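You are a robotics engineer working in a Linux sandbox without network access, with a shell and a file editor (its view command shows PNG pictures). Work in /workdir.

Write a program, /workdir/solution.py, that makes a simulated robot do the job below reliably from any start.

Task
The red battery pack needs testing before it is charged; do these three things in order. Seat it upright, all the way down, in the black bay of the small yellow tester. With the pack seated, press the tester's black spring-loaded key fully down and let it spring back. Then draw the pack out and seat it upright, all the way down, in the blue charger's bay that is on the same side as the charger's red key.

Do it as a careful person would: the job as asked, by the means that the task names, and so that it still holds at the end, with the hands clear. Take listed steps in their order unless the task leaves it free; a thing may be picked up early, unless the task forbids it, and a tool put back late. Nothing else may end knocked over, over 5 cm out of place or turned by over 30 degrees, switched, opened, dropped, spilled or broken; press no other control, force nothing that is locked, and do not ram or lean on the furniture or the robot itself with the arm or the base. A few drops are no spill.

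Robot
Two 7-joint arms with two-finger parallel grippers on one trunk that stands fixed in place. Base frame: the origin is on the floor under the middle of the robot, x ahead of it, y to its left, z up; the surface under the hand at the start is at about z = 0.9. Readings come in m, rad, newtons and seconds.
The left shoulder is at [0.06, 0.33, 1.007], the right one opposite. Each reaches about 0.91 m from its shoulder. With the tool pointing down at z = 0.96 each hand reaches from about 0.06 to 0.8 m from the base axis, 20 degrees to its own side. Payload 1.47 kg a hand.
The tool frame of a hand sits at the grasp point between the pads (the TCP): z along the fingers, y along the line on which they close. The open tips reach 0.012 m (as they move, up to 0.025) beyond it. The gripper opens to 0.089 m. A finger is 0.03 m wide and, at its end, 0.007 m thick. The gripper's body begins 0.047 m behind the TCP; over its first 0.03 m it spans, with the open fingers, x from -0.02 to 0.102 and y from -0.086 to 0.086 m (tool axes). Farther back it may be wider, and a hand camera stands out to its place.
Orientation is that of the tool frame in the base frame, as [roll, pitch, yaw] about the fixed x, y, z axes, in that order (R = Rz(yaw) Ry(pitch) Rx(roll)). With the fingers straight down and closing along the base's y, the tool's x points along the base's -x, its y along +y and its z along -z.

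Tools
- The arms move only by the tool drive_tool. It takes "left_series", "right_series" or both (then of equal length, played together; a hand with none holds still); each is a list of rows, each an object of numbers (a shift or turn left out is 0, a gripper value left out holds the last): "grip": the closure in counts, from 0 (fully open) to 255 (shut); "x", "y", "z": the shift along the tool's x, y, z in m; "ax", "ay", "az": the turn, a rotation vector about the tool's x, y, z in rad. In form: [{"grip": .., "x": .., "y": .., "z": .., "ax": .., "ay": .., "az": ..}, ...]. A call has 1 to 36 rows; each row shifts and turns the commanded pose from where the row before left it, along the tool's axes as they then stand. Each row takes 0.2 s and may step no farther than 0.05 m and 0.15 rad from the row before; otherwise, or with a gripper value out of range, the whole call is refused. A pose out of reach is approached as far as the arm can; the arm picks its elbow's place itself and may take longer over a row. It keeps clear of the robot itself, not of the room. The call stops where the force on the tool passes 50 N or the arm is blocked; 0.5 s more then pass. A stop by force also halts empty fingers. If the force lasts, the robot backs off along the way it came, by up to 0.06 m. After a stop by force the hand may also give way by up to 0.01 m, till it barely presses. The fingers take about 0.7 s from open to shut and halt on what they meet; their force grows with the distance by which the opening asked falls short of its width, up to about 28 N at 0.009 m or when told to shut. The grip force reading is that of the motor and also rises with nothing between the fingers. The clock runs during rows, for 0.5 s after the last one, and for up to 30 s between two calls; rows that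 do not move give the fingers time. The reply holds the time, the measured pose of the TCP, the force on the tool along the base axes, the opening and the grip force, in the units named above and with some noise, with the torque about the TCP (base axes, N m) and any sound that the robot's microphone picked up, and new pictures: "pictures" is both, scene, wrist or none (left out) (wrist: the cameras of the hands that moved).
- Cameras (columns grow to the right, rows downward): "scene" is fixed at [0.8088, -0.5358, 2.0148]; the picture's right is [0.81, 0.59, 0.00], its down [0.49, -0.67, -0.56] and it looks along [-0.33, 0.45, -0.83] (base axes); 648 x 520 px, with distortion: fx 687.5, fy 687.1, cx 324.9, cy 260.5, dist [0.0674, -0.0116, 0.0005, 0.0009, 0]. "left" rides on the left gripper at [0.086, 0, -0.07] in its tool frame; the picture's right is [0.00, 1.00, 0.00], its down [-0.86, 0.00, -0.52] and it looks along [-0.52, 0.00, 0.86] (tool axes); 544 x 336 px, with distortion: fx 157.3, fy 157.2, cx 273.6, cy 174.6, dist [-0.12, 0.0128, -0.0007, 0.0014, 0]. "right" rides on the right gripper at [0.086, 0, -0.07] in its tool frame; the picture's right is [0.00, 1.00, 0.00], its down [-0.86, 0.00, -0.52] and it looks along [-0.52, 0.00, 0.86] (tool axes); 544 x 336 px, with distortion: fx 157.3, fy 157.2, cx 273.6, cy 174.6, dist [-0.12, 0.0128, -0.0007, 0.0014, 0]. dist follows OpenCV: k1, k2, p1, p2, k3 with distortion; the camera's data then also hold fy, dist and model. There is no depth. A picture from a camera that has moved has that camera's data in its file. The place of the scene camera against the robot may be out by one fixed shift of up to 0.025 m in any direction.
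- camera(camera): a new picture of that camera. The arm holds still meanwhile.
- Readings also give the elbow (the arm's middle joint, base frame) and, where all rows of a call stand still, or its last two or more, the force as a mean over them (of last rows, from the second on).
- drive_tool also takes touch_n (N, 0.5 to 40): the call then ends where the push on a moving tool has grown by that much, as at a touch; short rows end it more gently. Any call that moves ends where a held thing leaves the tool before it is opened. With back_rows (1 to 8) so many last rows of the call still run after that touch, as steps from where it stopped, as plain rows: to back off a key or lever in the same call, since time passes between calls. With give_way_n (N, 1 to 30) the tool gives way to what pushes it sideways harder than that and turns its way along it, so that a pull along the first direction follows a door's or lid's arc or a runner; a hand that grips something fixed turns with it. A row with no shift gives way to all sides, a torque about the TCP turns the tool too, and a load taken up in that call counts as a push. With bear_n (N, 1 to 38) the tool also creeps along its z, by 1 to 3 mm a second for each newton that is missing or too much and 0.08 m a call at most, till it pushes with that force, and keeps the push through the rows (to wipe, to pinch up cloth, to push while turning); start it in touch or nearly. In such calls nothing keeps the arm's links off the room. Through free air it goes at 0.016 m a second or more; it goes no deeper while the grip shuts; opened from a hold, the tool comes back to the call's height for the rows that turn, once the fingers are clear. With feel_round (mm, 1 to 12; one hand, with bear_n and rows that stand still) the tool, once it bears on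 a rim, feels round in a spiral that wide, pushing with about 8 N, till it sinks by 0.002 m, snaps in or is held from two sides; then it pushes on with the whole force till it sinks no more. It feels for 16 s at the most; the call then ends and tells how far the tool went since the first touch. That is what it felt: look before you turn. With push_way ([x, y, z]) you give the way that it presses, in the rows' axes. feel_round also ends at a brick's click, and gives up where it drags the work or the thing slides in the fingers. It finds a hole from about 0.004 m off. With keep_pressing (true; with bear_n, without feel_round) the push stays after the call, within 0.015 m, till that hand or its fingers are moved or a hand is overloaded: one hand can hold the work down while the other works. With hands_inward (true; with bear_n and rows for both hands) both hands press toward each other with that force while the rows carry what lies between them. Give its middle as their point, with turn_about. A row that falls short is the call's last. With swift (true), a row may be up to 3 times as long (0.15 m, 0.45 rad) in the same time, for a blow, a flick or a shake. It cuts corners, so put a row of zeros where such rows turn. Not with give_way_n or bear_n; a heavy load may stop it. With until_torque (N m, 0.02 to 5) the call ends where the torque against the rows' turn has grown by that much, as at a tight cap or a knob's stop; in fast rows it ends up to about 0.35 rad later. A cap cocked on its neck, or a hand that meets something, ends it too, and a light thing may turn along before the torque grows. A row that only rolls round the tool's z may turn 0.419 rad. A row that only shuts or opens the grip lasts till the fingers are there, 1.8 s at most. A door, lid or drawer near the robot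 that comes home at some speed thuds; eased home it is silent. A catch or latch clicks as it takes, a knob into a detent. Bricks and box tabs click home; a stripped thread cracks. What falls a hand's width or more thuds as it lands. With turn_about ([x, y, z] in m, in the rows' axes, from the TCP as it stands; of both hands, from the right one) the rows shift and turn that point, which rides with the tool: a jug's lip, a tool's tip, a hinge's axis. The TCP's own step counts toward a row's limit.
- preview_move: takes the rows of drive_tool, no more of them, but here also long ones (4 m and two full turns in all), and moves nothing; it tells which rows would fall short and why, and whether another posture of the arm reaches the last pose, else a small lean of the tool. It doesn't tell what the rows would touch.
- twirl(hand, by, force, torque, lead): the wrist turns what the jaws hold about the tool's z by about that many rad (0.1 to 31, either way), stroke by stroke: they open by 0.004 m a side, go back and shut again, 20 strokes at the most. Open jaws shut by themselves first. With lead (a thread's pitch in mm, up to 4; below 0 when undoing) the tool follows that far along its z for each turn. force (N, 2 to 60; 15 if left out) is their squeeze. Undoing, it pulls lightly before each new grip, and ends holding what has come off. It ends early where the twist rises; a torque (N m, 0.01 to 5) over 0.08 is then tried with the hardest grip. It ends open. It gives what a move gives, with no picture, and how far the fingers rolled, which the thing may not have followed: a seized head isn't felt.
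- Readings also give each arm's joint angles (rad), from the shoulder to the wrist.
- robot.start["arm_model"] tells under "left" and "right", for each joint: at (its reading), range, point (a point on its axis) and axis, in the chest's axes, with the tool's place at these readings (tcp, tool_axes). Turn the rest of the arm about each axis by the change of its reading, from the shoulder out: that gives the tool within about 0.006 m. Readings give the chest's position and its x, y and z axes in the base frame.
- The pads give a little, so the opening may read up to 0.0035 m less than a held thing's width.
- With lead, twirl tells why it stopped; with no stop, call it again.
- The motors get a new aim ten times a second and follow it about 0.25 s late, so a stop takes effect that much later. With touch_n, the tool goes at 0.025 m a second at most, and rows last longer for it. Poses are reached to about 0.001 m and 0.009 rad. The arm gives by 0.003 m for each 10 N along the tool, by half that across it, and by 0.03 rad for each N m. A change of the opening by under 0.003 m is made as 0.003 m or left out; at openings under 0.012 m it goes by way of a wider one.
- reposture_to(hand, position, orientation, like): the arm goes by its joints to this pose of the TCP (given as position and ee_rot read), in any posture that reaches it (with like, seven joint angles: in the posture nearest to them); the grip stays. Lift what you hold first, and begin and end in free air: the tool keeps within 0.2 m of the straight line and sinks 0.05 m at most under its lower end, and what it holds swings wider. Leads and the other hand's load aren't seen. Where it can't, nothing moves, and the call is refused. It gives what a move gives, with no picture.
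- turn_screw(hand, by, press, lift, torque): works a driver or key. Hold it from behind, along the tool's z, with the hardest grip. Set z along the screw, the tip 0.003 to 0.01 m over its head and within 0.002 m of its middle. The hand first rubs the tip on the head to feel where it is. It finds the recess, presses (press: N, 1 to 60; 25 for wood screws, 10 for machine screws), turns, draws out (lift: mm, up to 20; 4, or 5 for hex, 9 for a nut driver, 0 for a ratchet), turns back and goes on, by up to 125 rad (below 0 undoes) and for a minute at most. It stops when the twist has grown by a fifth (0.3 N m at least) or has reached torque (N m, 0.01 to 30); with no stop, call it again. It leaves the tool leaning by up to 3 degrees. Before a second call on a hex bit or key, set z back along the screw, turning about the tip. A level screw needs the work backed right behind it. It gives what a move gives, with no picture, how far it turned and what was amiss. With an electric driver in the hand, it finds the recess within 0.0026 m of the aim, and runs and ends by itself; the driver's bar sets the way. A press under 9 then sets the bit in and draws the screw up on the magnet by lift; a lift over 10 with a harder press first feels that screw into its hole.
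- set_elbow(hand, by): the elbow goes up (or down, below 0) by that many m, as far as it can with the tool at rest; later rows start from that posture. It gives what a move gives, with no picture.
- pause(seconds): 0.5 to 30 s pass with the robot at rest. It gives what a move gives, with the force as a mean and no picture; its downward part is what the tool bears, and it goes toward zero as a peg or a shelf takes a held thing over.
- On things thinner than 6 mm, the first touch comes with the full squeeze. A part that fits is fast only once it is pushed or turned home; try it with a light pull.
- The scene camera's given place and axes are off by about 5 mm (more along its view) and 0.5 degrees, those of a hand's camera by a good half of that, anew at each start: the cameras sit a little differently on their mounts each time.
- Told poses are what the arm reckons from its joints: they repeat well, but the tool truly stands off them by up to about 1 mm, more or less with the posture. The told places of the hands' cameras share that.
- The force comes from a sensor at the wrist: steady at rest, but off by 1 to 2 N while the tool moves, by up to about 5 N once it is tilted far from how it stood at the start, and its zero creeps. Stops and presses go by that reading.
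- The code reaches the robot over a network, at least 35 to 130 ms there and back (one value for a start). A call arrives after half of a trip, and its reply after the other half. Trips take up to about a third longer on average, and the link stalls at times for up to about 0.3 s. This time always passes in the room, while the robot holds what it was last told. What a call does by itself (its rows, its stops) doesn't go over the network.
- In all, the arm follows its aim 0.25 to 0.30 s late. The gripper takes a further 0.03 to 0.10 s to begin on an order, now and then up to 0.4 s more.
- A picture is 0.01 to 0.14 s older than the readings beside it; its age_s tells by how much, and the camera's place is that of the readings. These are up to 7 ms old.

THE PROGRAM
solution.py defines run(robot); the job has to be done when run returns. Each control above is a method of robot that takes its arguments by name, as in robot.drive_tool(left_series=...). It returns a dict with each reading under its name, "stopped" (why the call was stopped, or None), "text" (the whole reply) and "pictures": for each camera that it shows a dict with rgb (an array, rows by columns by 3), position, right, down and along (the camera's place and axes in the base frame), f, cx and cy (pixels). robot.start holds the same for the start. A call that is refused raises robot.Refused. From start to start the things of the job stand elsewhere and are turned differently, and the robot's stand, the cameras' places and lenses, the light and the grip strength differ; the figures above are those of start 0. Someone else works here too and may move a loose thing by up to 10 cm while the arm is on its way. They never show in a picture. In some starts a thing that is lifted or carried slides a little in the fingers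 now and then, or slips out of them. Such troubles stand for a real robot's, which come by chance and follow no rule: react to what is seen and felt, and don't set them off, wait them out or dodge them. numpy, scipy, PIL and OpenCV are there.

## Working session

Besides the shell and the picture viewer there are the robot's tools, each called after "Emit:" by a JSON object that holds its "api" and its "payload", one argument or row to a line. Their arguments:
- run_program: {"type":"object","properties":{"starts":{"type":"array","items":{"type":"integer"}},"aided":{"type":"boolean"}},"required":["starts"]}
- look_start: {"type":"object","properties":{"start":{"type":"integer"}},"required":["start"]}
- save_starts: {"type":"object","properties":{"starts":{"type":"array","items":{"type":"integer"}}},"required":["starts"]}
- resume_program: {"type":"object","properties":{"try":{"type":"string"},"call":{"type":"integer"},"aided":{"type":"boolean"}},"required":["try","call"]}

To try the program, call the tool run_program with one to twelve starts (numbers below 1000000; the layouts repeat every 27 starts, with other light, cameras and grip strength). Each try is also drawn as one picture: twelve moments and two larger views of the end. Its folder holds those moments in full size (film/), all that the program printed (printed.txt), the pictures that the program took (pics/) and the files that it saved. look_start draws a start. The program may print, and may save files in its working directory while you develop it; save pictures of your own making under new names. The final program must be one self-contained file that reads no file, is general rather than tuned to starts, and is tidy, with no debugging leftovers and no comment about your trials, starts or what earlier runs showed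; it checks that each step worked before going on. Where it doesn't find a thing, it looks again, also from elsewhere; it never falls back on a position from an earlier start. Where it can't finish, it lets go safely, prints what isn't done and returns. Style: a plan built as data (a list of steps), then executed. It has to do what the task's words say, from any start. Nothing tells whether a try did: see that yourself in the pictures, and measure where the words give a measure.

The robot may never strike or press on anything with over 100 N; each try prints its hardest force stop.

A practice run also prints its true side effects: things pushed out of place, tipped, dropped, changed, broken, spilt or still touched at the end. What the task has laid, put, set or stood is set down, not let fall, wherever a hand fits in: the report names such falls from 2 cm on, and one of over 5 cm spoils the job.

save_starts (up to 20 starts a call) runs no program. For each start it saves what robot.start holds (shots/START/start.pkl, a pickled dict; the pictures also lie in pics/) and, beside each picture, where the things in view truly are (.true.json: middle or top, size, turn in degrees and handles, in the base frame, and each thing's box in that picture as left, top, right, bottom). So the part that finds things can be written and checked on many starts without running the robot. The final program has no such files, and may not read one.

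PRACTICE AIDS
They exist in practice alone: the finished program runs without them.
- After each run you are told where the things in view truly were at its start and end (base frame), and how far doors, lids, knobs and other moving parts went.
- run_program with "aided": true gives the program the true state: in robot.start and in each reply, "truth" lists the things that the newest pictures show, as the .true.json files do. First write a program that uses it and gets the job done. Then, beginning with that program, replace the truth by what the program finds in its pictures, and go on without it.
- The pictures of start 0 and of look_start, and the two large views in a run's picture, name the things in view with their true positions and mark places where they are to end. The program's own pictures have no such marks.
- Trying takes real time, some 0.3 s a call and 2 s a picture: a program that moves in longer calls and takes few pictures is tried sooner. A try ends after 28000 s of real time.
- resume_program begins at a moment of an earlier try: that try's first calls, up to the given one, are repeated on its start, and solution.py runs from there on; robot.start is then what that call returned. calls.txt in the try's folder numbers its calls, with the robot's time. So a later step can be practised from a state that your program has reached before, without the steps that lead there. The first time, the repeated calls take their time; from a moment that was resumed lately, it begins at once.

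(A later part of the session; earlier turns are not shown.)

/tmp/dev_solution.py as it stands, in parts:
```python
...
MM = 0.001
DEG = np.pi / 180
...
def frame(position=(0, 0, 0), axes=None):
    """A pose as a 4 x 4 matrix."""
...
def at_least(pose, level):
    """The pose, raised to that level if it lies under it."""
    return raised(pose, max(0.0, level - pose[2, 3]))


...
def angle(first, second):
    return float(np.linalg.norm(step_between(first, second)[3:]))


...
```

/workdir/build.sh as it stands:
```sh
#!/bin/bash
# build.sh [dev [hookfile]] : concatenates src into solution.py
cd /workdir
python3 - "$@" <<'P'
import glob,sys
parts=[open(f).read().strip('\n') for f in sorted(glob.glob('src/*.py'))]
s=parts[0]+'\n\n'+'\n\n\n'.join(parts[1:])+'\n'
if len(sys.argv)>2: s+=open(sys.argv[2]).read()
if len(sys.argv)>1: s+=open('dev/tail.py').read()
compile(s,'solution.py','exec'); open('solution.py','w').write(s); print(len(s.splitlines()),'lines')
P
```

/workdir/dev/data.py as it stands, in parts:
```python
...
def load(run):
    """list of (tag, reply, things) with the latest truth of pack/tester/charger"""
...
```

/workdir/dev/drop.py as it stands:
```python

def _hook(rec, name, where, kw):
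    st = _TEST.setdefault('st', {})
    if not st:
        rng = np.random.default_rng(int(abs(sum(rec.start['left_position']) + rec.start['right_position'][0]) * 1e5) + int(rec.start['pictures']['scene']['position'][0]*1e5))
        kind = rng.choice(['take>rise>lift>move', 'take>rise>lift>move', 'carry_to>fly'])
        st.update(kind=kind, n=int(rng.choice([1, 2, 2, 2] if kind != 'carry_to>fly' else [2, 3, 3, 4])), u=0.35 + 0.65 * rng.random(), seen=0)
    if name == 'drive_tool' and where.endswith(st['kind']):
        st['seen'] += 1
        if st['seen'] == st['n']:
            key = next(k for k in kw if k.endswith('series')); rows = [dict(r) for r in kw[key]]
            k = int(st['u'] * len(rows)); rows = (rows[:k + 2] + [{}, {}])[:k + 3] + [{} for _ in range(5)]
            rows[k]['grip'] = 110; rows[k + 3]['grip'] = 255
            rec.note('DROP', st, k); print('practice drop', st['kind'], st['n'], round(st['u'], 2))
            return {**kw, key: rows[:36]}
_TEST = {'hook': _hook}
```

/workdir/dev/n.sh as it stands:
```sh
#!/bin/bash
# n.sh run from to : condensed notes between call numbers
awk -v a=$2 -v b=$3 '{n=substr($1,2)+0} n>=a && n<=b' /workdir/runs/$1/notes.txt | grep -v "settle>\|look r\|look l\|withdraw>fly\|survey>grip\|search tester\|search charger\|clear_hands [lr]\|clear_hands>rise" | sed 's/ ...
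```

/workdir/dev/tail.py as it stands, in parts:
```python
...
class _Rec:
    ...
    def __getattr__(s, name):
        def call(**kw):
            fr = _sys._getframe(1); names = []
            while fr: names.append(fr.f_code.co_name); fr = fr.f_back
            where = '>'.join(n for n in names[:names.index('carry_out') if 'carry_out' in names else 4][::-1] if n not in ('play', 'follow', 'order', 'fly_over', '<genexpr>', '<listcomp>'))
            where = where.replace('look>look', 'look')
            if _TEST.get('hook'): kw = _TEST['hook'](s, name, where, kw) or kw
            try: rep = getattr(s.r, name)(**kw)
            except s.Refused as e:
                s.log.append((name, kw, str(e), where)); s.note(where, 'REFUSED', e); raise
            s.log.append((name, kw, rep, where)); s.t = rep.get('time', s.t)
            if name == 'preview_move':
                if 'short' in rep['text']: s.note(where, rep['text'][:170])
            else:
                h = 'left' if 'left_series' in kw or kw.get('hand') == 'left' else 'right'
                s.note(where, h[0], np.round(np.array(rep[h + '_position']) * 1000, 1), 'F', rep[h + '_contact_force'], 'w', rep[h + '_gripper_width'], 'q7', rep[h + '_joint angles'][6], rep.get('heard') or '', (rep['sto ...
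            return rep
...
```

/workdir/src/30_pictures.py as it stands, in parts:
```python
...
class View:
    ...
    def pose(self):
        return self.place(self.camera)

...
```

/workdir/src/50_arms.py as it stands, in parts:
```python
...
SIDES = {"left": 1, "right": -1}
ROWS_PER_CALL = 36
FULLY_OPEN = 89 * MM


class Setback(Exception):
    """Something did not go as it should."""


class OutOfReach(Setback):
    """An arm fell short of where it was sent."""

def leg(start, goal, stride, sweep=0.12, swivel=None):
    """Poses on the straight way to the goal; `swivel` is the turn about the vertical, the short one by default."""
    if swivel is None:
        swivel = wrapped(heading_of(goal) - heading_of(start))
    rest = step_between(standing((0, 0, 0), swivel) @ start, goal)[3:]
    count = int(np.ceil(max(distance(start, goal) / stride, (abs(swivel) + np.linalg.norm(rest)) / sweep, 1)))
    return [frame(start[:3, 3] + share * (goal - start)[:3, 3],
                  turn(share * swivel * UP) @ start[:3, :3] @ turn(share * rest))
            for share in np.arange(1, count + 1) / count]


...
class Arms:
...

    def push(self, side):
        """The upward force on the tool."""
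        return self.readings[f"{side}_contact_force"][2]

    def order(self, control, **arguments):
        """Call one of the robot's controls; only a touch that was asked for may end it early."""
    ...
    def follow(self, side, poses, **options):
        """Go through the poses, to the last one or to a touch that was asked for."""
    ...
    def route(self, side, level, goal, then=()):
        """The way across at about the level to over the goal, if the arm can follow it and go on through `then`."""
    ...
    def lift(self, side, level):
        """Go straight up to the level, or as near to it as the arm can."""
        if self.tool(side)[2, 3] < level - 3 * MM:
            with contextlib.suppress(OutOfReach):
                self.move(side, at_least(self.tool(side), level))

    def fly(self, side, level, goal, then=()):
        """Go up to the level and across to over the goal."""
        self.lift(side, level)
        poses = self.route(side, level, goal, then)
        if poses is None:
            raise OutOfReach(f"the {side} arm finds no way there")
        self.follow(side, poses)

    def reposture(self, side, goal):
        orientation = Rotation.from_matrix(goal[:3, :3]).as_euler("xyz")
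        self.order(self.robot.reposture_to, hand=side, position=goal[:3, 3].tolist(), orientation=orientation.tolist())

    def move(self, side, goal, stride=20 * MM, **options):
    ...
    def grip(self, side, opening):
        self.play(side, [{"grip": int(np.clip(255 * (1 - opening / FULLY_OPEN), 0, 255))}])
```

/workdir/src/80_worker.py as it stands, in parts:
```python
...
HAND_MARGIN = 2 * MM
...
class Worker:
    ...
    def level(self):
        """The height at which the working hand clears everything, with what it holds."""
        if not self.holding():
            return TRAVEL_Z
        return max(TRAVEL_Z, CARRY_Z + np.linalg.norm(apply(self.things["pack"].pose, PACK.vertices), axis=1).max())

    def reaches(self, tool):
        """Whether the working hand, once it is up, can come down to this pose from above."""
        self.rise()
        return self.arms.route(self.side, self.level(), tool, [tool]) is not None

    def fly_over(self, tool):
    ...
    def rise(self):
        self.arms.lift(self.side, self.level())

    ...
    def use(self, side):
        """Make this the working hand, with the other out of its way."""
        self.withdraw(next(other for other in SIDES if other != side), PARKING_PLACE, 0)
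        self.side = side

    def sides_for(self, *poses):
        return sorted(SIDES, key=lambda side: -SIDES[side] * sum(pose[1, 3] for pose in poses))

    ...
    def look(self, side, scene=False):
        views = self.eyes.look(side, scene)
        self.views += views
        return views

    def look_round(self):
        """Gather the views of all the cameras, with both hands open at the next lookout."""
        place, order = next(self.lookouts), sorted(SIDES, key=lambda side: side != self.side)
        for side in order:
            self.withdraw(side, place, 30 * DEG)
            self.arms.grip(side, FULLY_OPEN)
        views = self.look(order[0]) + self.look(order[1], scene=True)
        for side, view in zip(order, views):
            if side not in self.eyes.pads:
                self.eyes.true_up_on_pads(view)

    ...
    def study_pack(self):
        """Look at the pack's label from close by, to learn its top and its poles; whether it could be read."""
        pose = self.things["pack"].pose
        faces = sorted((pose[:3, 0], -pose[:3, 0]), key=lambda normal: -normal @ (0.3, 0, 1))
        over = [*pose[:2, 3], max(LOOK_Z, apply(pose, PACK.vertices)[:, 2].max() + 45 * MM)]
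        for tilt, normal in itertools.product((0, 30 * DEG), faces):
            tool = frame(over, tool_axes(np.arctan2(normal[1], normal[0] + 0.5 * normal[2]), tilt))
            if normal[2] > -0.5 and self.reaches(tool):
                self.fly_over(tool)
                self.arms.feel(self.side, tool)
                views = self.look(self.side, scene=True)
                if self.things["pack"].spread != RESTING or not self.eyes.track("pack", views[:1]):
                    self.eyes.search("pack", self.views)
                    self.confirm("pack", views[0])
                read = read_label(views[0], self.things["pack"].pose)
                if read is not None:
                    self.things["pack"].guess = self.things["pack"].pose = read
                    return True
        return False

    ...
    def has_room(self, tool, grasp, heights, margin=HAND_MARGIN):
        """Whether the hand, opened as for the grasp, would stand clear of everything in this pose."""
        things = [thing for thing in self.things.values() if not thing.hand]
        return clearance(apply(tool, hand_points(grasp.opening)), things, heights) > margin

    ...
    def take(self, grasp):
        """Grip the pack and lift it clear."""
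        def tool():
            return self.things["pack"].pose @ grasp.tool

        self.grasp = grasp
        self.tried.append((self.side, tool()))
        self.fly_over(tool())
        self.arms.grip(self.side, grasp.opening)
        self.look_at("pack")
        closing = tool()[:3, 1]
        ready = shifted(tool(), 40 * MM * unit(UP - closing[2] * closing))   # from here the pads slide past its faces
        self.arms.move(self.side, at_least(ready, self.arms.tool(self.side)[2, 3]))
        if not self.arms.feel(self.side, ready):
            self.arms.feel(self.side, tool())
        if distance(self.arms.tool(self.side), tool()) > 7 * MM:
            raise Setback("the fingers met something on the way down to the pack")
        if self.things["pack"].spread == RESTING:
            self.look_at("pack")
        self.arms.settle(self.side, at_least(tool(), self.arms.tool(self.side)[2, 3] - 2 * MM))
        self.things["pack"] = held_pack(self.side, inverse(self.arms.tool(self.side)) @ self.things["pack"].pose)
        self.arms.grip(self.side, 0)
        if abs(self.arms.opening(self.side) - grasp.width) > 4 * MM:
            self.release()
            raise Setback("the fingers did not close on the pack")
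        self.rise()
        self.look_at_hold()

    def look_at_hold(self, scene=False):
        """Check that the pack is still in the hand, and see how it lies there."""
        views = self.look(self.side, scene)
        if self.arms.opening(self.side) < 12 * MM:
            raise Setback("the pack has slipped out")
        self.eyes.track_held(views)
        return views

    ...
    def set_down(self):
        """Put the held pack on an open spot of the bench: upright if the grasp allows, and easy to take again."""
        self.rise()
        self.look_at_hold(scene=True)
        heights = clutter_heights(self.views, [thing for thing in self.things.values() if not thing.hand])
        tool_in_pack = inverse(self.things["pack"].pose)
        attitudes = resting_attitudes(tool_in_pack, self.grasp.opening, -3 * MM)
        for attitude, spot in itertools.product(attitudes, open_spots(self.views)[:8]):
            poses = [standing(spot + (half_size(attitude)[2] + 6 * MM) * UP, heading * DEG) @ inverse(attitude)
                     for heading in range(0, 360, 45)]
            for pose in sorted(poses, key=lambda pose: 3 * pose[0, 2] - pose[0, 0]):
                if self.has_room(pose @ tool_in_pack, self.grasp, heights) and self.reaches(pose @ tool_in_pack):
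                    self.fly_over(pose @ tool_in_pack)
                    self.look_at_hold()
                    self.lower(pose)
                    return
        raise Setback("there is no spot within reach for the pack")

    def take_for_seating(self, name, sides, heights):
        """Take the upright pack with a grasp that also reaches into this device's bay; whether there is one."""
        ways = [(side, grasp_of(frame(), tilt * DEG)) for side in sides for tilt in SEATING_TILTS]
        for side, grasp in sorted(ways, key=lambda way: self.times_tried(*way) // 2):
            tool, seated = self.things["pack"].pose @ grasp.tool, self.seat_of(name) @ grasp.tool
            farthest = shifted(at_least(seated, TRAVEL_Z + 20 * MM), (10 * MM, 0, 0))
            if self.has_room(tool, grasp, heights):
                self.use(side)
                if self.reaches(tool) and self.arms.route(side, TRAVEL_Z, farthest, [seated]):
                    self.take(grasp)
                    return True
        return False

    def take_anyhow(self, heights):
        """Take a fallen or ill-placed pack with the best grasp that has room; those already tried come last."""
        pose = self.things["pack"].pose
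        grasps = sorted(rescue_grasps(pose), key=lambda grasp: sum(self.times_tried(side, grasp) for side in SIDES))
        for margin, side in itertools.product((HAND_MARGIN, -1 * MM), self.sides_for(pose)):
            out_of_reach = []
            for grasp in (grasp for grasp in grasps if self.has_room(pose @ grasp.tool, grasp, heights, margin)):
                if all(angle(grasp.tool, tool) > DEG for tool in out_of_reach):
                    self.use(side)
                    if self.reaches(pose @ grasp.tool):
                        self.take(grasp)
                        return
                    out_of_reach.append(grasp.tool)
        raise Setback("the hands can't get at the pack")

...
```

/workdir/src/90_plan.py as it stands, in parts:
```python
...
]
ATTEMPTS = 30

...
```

Emit:
{"api": "resume_program", "payload": {
  "try": "016_start103",
  "call": 547,
  "aided": true
}}

```text
start 103: the program ran to its end; ended at 892 s after 10 calls; force stops 0; side effects: none; picture: runs/017_start103/film.png
truly, at the start (base frame, m): battery pack middle [0.448, -0.143, 0.932], turned 112.0 degrees; tester bay top [0.679, 0.062, 0.937], turned -90.0 degrees; test key middle [0.647, 0.028, 0.935], slid to -0.0 (shut 0.0, open 0.002); charger right bay top [0.828, 0.029, 0.947], turned -90.0 degrees; battery pack middle [0.5, -0.17, 0.932], turned -90.0 degrees; knurled shaft cap middle [0.595, -0.135, 0.942], turned -90.0 degrees; brushless motor middle [0.595, -0.135, 0.922], turned -90.0 degrees; knurled shaft cap middle [0.615, -0.075, 0.942], turned -90.0 degrees; insulating tape middle [0.575, 0.05, 0.909], turned -90.0 degrees; brushless motor middle [0.615, -0.075, 0.922], turned -90.0 degrees; soldering iron cord middle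 [0.646, 0.211, 0.906]; battery tester middle [0.665, 0.05, 0.929], turned -90.0 degrees
truly, at the end (base frame, m): battery pack middle [0.422, -0.011, 0.932], turned -90.0 degrees; tester bay top [0.679, 0.062, 0.937], turned -90.0 degrees; test key middle [0.647, 0.028, 0.935], slid to -0.0 (shut 0.0, open 0.002); charger right bay top [0.828, 0.029, 0.947], turned -90.0 degrees; battery pack middle [0.5, -0.17, 0.932], turned -90.0 degrees; knurled shaft cap middle [0.595, -0.135, 0.942], turned -90.0 degrees; brushless motor middle [0.595, -0.135, 0.922], turned -90.0 degrees; knurled shaft cap middle [0.615, -0.075, 0.942], turned -90.0 degrees; brushless motor middle [0.615, -0.075, 0.922], turned -90.0 degrees; insulating tape middle [0.577, 0.05, 0.909], turned -90.0 degrees; nut middle [0.705, -0.145, 0.907], turned -56.0 degrees; nut middle [0.705, -0.085, 0.907], turned -90.0 degrees; nut middle [0.717, -0.175, 0.907], turned -39.0 degrees; nut middle [0.717, -0.115, 0.907], turned -73.0 degrees; battery tester middle [0.665, 0.05, 0.929], turned -90.0 degrees; hex key middle [0.77, -0.12, 0.905], turned -80.0 degrees
truly, parts that move: test key slides from 0 (shut) to 2 (open) mm: -0 at the start, -0 to -0 on the way, -0 at the end
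1.0]]
elbow 879.3 [ 0.446 -0.011  1.064] [0.3072, -0.2209, 1.1329] [-2.559, -1.225, 1.007, 0.323, 2.677, 2.81, 0.831] 9] | right hand out of reach, approached as far as the arm can: row 1 | chest position: [0.0001, 0.0001, 1.0071] | chest axes: [[1.0, 0.0, 0.0], [0.0, 1.0, 0.0], [0.0, 0.0, 1.0]]
fly 881.3 [ 0.458 -0.057  1.082] [0.24, -0.1078, 1.0879] [-2.143, -1.438, 0.639, 1.155, 1.838, 2.841, -0.117]  | right joints allow a turn about the tool's z of: [2.967, -1.047] | chest position: [0.0001, 0.0001, 1.0071] | chest axes: [[1.0, 0.0, -0.0001], [0.0, 1.0, 0.0], [0.0001, 0.0, 1.0
fly 882.7 [ 0.468 -0.104  1.102] [0.229, -0.086, 1.0249] [-2.114, -1.677, 0.361, 1.646, 1.763, 2.71, -0.389]  | right joints allow a turn about the tool's z of: [3.316, -2.269] | chest position: [0.0001, 0.0001, 1.0071] | chest axes: [[1.0, 0.0, 0.0], [0.0, 1.0, 0.0], [0.0, 0.0, 1.0]]
fly 884.1 [ 0.48  -0.151  1.123] [0.218, -0.0821, 0.9621] [-2.089, -1.894, 0.264, 2.084, 1.817, 2.459, -0.459] ] | right joints allow a turn about the tool's z of: [3.491, -2.793] | the right upper arm leant on something, up to 22 N | chest position: [-0.0, 0.0, 1.0071] | chest axes: [[1.0, -0
elbow 886.4 [ 0.481 -0.15   1.12 ] [-0.0521, -0.2091, 1.2549] [-0.59, -0.696, 0.815, 2.18, 0.456, 0.972, 0.061] 49] | the right upper arm leant on something, up to 30 N | chest position: [0.0001, 0.0, 1.0071] | chest axes: [[1.0, 0.0001, 0.0], [-0.0001, 1.0, 0.0001], [0.0, -0.0001, 1.0]]
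elbow 887.7 [ 0.481 -0.15   1.12 ] [-0.029, -0.3081, 1.2899] [-0.007, -0.468, 0.414, 2.199, -0.024, 0.894, 0.421] 9] | right hand out of reach, approached as far as the arm can: row 1 | chest position: [0.0001, 0.0, 1.0071] | chest axes: [[1.0, 0.0, 0.0], [0.0, 1.0, 0.0001], [0.0, -0.0001, 1.0]
elbow 888.9 [ 0.481 -0.15   1.12 ] [-0.0101, -0.3512, 1.2961] [0.37, -0.422, 0.108, 2.196, -0.239, 0.915, 0.581] 61] | chest position: [0.0001, 0.0001, 1.0071] | chest axes: [[1.0, 0.0, 0.0], [0.0, 1.0, 0.0], [0.0, 0.0, 1.0]]
repost 890.9 [ 0.48 -0.15  1.12] [0.074, -0.4611, 1.274] [1.424, -0.585, -0.681, 2.152, -0.792, 1.148, 0.984]  | chest position: [0.0002, 0.0001, 1.0071] | chest axes: [[1.0, 0.0001, -0.0001], [-0.0001, 1.0, 0.0], [0.0001, 0.0, 1.0]]
elbow 892.1 [ 0.48 -0.15  1.12] [0.0361, -0.422, 1.289] [1.075, -0.476, -0.449, 2.173, -0.588, 1.03, 0.843]  | right hand out of reach, approached as far as the arm can: row 1 | chest position: [0.0001, 0.0002, 1.0071] | chest axes: [[1.0, 0.0, 0.0], [0.0, 1.0, 0.0], [0.0, 0.0, 1.0]]
```

```bash
cd /workdir; head -c 900 runs/017_start103/printed.txt; echo; python3 - <<'P'
import pickle, numpy as np,glob,re
for f in sorted(glob.glob('runs/009*/log2.pkl')+glob.glob('runs/01[1-6]*/log2.pkl')):
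    try: log=pickle.load(open(f,'rb'))
    except Exception as e: continue
    k=0
    for i,(n,kw,r,w) in enumerate(log):
        if isinstance(r,dict) and 'leant' in r.get('text',''):
            k+=1
            if k<3: print(f.split('/')[1],i+1,w,re.findall(r'.*leant.*',r['text']))
log=pickle.load(open('runs/016_start5/log2.pkl','rb'))
last=None
for i,(n,kw,r,w) in enumerate(log[:260]):
    if n=='preview_move' or not isinstance(r,dict): continue
    if 'right_series' in kw:
        e=np.array(r['right_elbow'])
        if (last is None or np.linalg.norm(e-last)>0.04):
            print(i+1,w[-40:],np.round(np.array(r['right_position'])*1000),np.round(r['right_ee_rot'],2),'elbow',np.round(e*1000),r['right_joint angles']); last=e
P
```

```text
start 877.4 [ 0.446 -0.011  1.064] [0.3051, -0.2123, 1.129] [-2.531, -1.241, 0.99, 0.379, 2.66, 2.834, 0.806] 
elbow 878.4 [ 0.446 -0.011  1.064] [0.3072, -0.2209, 1.1329] [-2.559, -1.225, 1.007, 0.323, 2.677, 2.81, 0.831] 9] | right hand out of reach, approached as far as the arm can: row 1 | chest position: [0.0001, 0.0001, 1.0071] | chest axes: [[1.0, 0.0, 0.0], [0.0, 1.0, 0.0], [0.0, 0.0, 1.0]]
elbow 879.3 [ 0.446 -0.011  1.064] [0.3072, -0.2209, 1.1329] [-2.559, -1.225, 1.007, 0.323, 2.677, 2.81, 0.831] 9] | right hand out of reach, approached as far as the arm can: row 1 | chest position: [0.0001, 0.0001, 1.0071] | chest axes: [[1.0, 0.0, 0.0], [0.0, 1.0, 0.0], [0.0, 0.0, 1.0]]
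fly 881.3 [ 0.458 -0.057  1.082] [0.24, -0.1078, 1.0879] [-2.143, -1.438, 0.639, 1.155, 1.838, 2.841, -0.117]  | right joints allow a turn about the tool's z of: [2.967, -1.047] | chest position: [0.0001, 0.
016_start103 551 clear_hands>withdraw>fly ['the right upper arm leant on something, up to 27 N']
016_start103 552 clear_hands ['the right upper arm leant on something, up to 12 N']
6 survey>look_round>withdraw>fly [ 480. -150. 1120.] [-3.14 -0.52  0.  ] elbow [ -30. -309. 1290.] [-0.002, -0.471, 0.407, 2.203, -0.019, 0.89, 0.415]
11 seat>fetch>use>withdraw>fly [ 298. -419. 1181.] [-3.14 -0.   -0.01] elbow [ -82. -332. 1268.] [-0.047, -0.672, -0.168, 1.988, -0.105, 1.815, -0.195]
39 survey>look_round>withdraw>fly [ 580. -119. 1151.] [ 3.14 -0.52  0.  ] elbow [  85. -309. 1303.] [0.051, -0.077, 0.393, 1.78, -0.229, 0.972, 0.536]
47 survey>look_round>withdraw>fly [ 380. -220. 1139.] [-3.14 -0.53  0.  ] elbow [-131. -351. 1234.] [0.161, -0.878, 0.188, 2.426, -0.014, 1.079, 0.319]
52 seat>fetch>use>withdraw>fly [ 299. -420. 1180.] [-3.14 -0.01 -0.01] elbow [ -85. -356. 1265.] [0.093, -0.691, -0.241, 1.988, -0.155, 1.82, -0.127]
82 survey>look_round>withdraw>fly [ 480. -150. 1120.] [-3.14 -0.52 -0.  ] elbow [ -23. -325. 1293.] [0.133, -0.449, 0.302, 2.203, -0.106, 0.892, 0.489]
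90 survey>look_round>withdraw>fly [ 581. -120. 1149.] [ 3.14 -0.52  0.01] elbow [  85. -309. 1303.] [0.082, -0.077, 0.361, 1.787, -0.237, 0.962, 0.534]
95 seat>fetch>use>withdraw>fly [ 298. -419. 1182.] [-3.14  0.   -0.  ] elbow [ -81. -335. 1269.] [-0.03, -0.668, -0.176, 1.981, -0.112, 1.822, -0.194]
133 survey>look_round>withdraw>fly [ 380. -220. 1139.] [ 3.14 -0.52 -0.  ] elbow [-137. -323. 1230.] [0.035, -0.894, 0.262, 2.417, 0.086, 1.089, 0.239]
141 survey>look_round>withdraw>fly [ 481. -150. 1119.] [ 3.13 -0.52  0.01] elbow [ -33. -300. 1288.] [-0.07, -0.483, 0.464, 2.203, 0.012, 0.892, 0.389]
146 seat>fetch>use>withdraw>fly [ 299. -419. 1181.] [-3.14  0.   -0.  ] elbow [ -79. -324. 1270.] [-0.098, -0.661, -0.141, 1.983, -0.089, 1.817, -0.227]
157 seat>fetch>take_anyhow>take>fly [ 315.  -26. 1066.] [-3.14 -0.96  0.21] elbow [-205. -305. 1141.] [0.072, -1.199, 0.976, 2.71, 0.543, 0.534, 0.426]
162 seat>fetch>take_anyhow>take>feel>move [316. -25. 931.] [ 3.14 -0.96  0.22] elbow [-176. -281. 1182.] [0.012, -0.965, 1.384, 2.906, 0.529, 0.087, 0.744]
168 at>fetch>take_anyhow>take>rise>lift>move [ 316.  -25. 1014.] [ 3.14 -0.96  0.22] elbow [-193. -312. 1163.] [0.115, -1.096, 1.08, 2.813, 0.482, 0.361, 0.574]
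173 clear_hands>withdraw>fly [ 481. -150. 1119.] [ 3.14 -0.52  0.  ] elbow [ -43. -265. 1279.] [-0.307, -0.552, 0.641, 2.196, 0.19, 0.908, 0.26]
175 survey>look_round>withdraw>fly [ 580. -120. 1150.] [-3.14 -0.52  0.  ] elbow [  75. -292. 1302.] [-0.492, -0.129, 0.888, 1.796, -0.127, 0.946, 0.468]
183 survey>look_round>withdraw>fly [ 380. -219. 1139.] [-3.14 -0.53  0.  ] elbow [-144. -275. 1216.] [-0.173, -0.953, 0.377, 2.416, 0.267, 1.114, 0.082]
191 seat>fetch>use>withdraw>fly [ 300. -421. 1181.] [-3.14 -0.   -0.01] elbow [ -72. -298. 1272.] [-0.262, -0.651, -0.058, 1.983, -0.031, 1.805, -0.307]
202 seat>fetch>take_anyhow>take>fly [ 321.  -23. 1064.] [ 3.14  0.61 -2.93] elbow [-177. -160. 1067.] [-0.48, -1.475, 0.909, 2.407, 1.047, 1.312, 3.047]
207 seat>fetch>take_anyhow>take>feel>move [325. -23. 934.] [-3.14  0.61 -2.92] elbow [-196. -179. 1017.] [-0.363, -1.59, 1.265, 2.628, 1.368, 1.129, 3.044]
210 at>fetch>take_anyhow>take>rise>lift>move [ 326.  -24. 1043.] [ 3.14  0.61 -2.91] elbow [-181. -164. 1062.] [-0.456, -1.487, 0.958, 2.461, 1.098, 1.26, 3.025]
215 clear_hands>withdraw>fly [ 480. -149. 1120.] [ 3.14 -0.52  0.  ] elbow [ -42. -274. 1281.] [-0.244, -0.538, 0.597, 2.204, 0.148, 0.895, 0.293]
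223 survey>look_round>withdraw>fly [ 580. -120. 1150.] [ 3.14 -0.52  0.  ] elbow [  78. -296. 1302.] [-0.403, -0.112, 0.812, 1.789, -0.157, 0.953, 0.485]
231 seat>fetch>use>withdraw>fly [ 300. -420. 1179.] [-3.14  0.   -0.  ] elbow [ -64. -277. 1272.] [-0.4, -0.648, 0.019, 1.988, 0.017, 1.805, -0.379]
242 seat>fetch>take_anyhow>take>fly [ 325.  -14. 1064.] [-3.14 -0.96 -0.21] elbow [-197. -223. 1114.] [-0.222, -1.274, 1.141, 2.428, 0.38, 0.871, 0.867]
258 seat>fetch>set_down>fly [ 412.   20. 1065.] [3.14 0.63 0.  ] elbow [ 199. -159. 1207.] [-2.059, -0.721, 2.189, 0.988, 0.819, 2.258, 0.429]
```

```bash
cd /workdir && python3 - <<'P'
def sub(f,a,b):
    s=open(f).read(); assert s.count(a)==1,(f,a,s.count(a)); open(f,'w').write(s.replace(a,b))
f='src/50_arms.py'
sub(f,'''FULLY_OPEN = 89 * MM
''','''FULLY_OPEN = 89 * MM
SHOULDER = np.array([0.06, 0.33, 1.007])          # the left one; the right one mirrors it
WRIST = frame((0, 0, -0.247))                     # in the tool frame
EASY_REACH = 0.58                                 # from the shoulder to the wrist
EASY_POSTURE = [0.4, -0.4, 0, 2.2, 0, 0.9, 0.5]   # elbow up, and no joint near its end
LOW_ELBOW_Z = 1.1
''')
sub(f,'''def leg(''','''def strain(side, tool):
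    """How far past an easy reach the arm has to stretch for this pose."""
    return max(0.0, np.linalg.norm((tool @ WRIST)[:3, 3] - SHOULDER * (1, SIDES[side], 1)) - EASY_REACH)


def leg(''')
sub(f,'''    def push(self, side):''','''    def elbow_height(self, side):
        return self.readings[f"{side}_elbow"][2]

    def push(self, side):''')
sub(f,'''        """Go up to the level and across to over the goal."""
        self.lift(side, level)
        poses = self.route(side, level, goal, then)
        if poses is None:
            raise OutOfReach(f"the {side} arm finds no way there")
        self.follow(side, poses)
''','''        """Go up to the level and across to over the goal; in short stages while the elbow might sink to the bench."""
        self.lift(side, level)
        self.raise_elbow(side, LOW_ELBOW_Z)
        poses = self.route(side, level, goal, then)
        if poses is None:
            raise OutOfReach(f"the {side} arm finds no way there")
        while poses:
            stage = ROWS_PER_CALL if self.elbow_height(side) > LOW_ELBOW_Z + 0.08 else 4
            self.follow(side, poses[:stage])
            del poses[:stage]
            self.raise_elbow(side, LOW_ELBOW_Z)

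    def raise_elbow(self, side, if_under=np.inf):
        if self.elbow_height(side) < if_under:
            self.order(self.robot.set_elbow, hand=side, by=0.3)
''')
sub(f,'''        orientation = Rotation.from_matrix(goal[:3, :3]).as_euler("xyz")
        self.order(self.robot.reposture_to, hand=side, position=goal[:3, 3].tolist(), orientation=orientation.tolist())
''','''        self.order(self.robot.reposture_to, hand=side, position=goal[:3, 3].tolist(), like=EASY_POSTURE,
                   orientation=Rotation.from_matrix(goal[:3, :3]).as_euler("xyz").tolist())
''')
f='src/80_worker.py'
sub(f,'''            self.arms.grip(side, FULLY_OPEN)
        views''','''            self.arms.raise_elbow(side)
            self.arms.grip(side, FULLY_OPEN)
        views''')
sub(f,'''        self.rise()
        self.look_at_hold(scene=True)
        heights''','''        def awkwardness(pose):
            return 3 * pose[0, 2] - pose[0, 0] + 30 * strain(self.side, at_least(pose @ tool_in_pack, self.level()))

        self.rise()
        self.look_at_hold(scene=True)
        heights''')
sub(f,'sorted(poses, key=lambda pose: 3 * pose[0, 2] - pose[0, 0])','sorted(poses, key=awkwardness)')
sub(f,'''        for margin, side in itertools.product((HAND_MARGIN, -1 * MM), self.sides_for(pose)):
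            out_of_reach = []
            for grasp in (grasp for grasp in grasps if self.has_room(pose @ grasp.tool, grasp, heights, margin)):
                if all(angle(grasp.tool, tool) > DEG for tool in out_of_reach):
                    self.use(side)
                    if self.reaches(pose @ grasp.tool):
                        self.take(grasp)
                        return
                    out_of_reach.append(grasp.tool)
''','''        for margin in (HAND_MARGIN, -1 * MM):
            roomy = [grasp for grasp in grasps if self.has_room(pose @ grasp.tool, grasp, heights, margin)]
            for side in self.sides_for(pose @ roomy[0].tool @ WRIST) if roomy else ():
                self.use(side)
                out_of_reach = []
                for grasp in roomy:
                    if all(angle(grasp.tool, tool) > DEG for tool in out_of_reach):
                        if self.reaches(pose @ grasp.tool):
                            self.take(grasp)
                            return
                        out_of_reach.append(grasp.tool)
''')
sub('src/90_plan.py','ATTEMPTS = 30','ATTEMPTS = 40')
P
sed -i "s/rep\[h + '_joint angles'\]\[6\],/rep[h + '_joint angles'][6], 'e', round(rep[h + '_elbow'][2], 2),/; s/'SHORT' if 'out of reach' in rep\['text'\] else ''/'SHORT' if 'out of reach' in rep['text'] and name == 'drive_tool' else '', 'LEANT' if 'leant' in rep['text'] else ''/" dev/tail.py
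awk 'length>120' src/*.py; ./build.sh dev; dev/n.sh 016_start2 200 340 | grep -v "route l\|route r" | sed 's/take_for_seating/tfs/; s/take_anyhow/ta/; s/ q7 / q/; s/ lean / l/' | cut -c1-150 | grep -A14 -B3 "put_back" | head -60
```

```text
1348 lines
[267 397.7] tfs>take>grip r [624.9 11.2 993.1] Fz 0.2 w 0.0339 q1.1 
[268 399.1] tfs>take>rise>lift>move r [ 624.4 11.2 1064.3] Fz -0.7 w 0.0339 q0.969 
[269 400.1] track_held pack True [0.88 0.88 0.87] [ 624.7 10.9 1038.9] 0.0 l6.8 slid [-3. -1.3 6.8] ([0.629, 0.011, 1.041], -90.0, 0)
[270 402.4] put_back>insert>feel>move r [ 625.9 13.3 1027.6] Fz -0.4 w 0.0339 q1.194 
[271 403.4] track_held pack True [0.82 0.82 0.82] [ 632.5 13.3 1000.6] -0.1 l8.3 slid [ 0.4 -2.9 -1.9] ([0.633, 0.013, 1.001], -90.0, 8)
[271 403.4] track tester True [1.] [6.153e+02 7.000e-01 9.001e+02] 0.1 l0.0 
[272 404.9] put_back>insert>feel>move r [ 626.5 12.4 1023.1] Fz -0.6 w 0.0339 q1.002 
[274 409.5] put_back>insert>feel>move r [627.2 13.6 996.1] Fz 0.6 w 0.0339 q1.051 row 16 (right hand): touch
[275 410.5] put_back>insert>release>grip r [627.1 13.6 996. ] Fz 0.2 w 0.0493 q1.051 
[276 411.9] put_back>insert>release>rise>lift>move r [ 626.7 13.3 1064.7] Fz -0.2 w 0.0493 q0.937 
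[281 417.6] survey>look_round>grip r [ 479.7 -150.1 1119.5] Fz 0.1 w 0.0888 q0.55 
[284 422.2] survey>look_round>grip l [ 480. 149.8 1119.6] Fz 0.1 w 0.0888 q0.396 
[289 426.7] survey>look_round>grip r [ 580.2 -120.2 1150.6] Fz 0.0 w 0.0888 q0.56 
[292 429.0] survey>look_round>grip l [ 579.5 119.4 1149.8] Fz 0.2 w 0.0888 q0.51 
[294 431.1] search pack True [0.9 0.9 0.9] [630.4 13.7 968.5] -0.4 l0.0 ([0.63, 0.013, 0.969], -90.0, 0)
[303 442.7] tfs>take>fly r [ 625. 12.6 1064.6] Fz 0.2 w 0.0888 q0.951 
[304 443.9] tfs>take>grip r [ 625.2 12.5 1064.4] Fz 0.3 w 0.0488 q0.951 
[305 444.9] track pack True [0.94] [630.9 14.1 968.9] -0.5 l0.0 ([0.63, 0.013, 0.969], -90.0, 0)
[306 445.8] tfs>take>move r [ 628.2 14.2 1065.3] Fz -0.1 w 0.0488 q0.963 
[307 448.1] tfs>take>feel>move r [ 628.1 14. 1032.3] Fz -0.3 w 0.0488 q1.012 
[308 450.3] tfs>take>feel>move r [628. 13.5 992.9] Fz 0.4 w 0.0488 q1.087 
[309 451.4] track pack True [0.81] [629.4 13.7 968.8] 0.1 l0.0 ([0.63, 0.013, 0.969], -90.0, 0)
[314 456.2] tfs>take>grip r [626.5 13.6 993.4] Fz 0.1 w 0.0339 q1.07 
[315 457.7] tfs>take>rise>lift>move r [ 626.1 13.9 1064.3] Fz -0.6 w 0.0339 q0.946 
```

```bash
cd /workdir && python3 - <<'P'
def sub(f,a,b,n=1):
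    s=open(f).read(); assert s.count(a)==n,(f,a,s.count(a)); open(f,'w').write(s.replace(a,b))
f='src/80_worker.py'
sub(f,'def look_at_hold(self, scene=False):','def look_at_hold(self):')
sub(f,'''        views = self.look(self.side, scene)
        if self.arms.opening''','''        views = self.look(self.side, scene=True)
        if self.arms.opening''')
sub(f,'self.look_at_hold(scene=True)','self.look_at_hold()',2)
P
./build.sh dev dev/drop.py
```

```text
1364 lines
```

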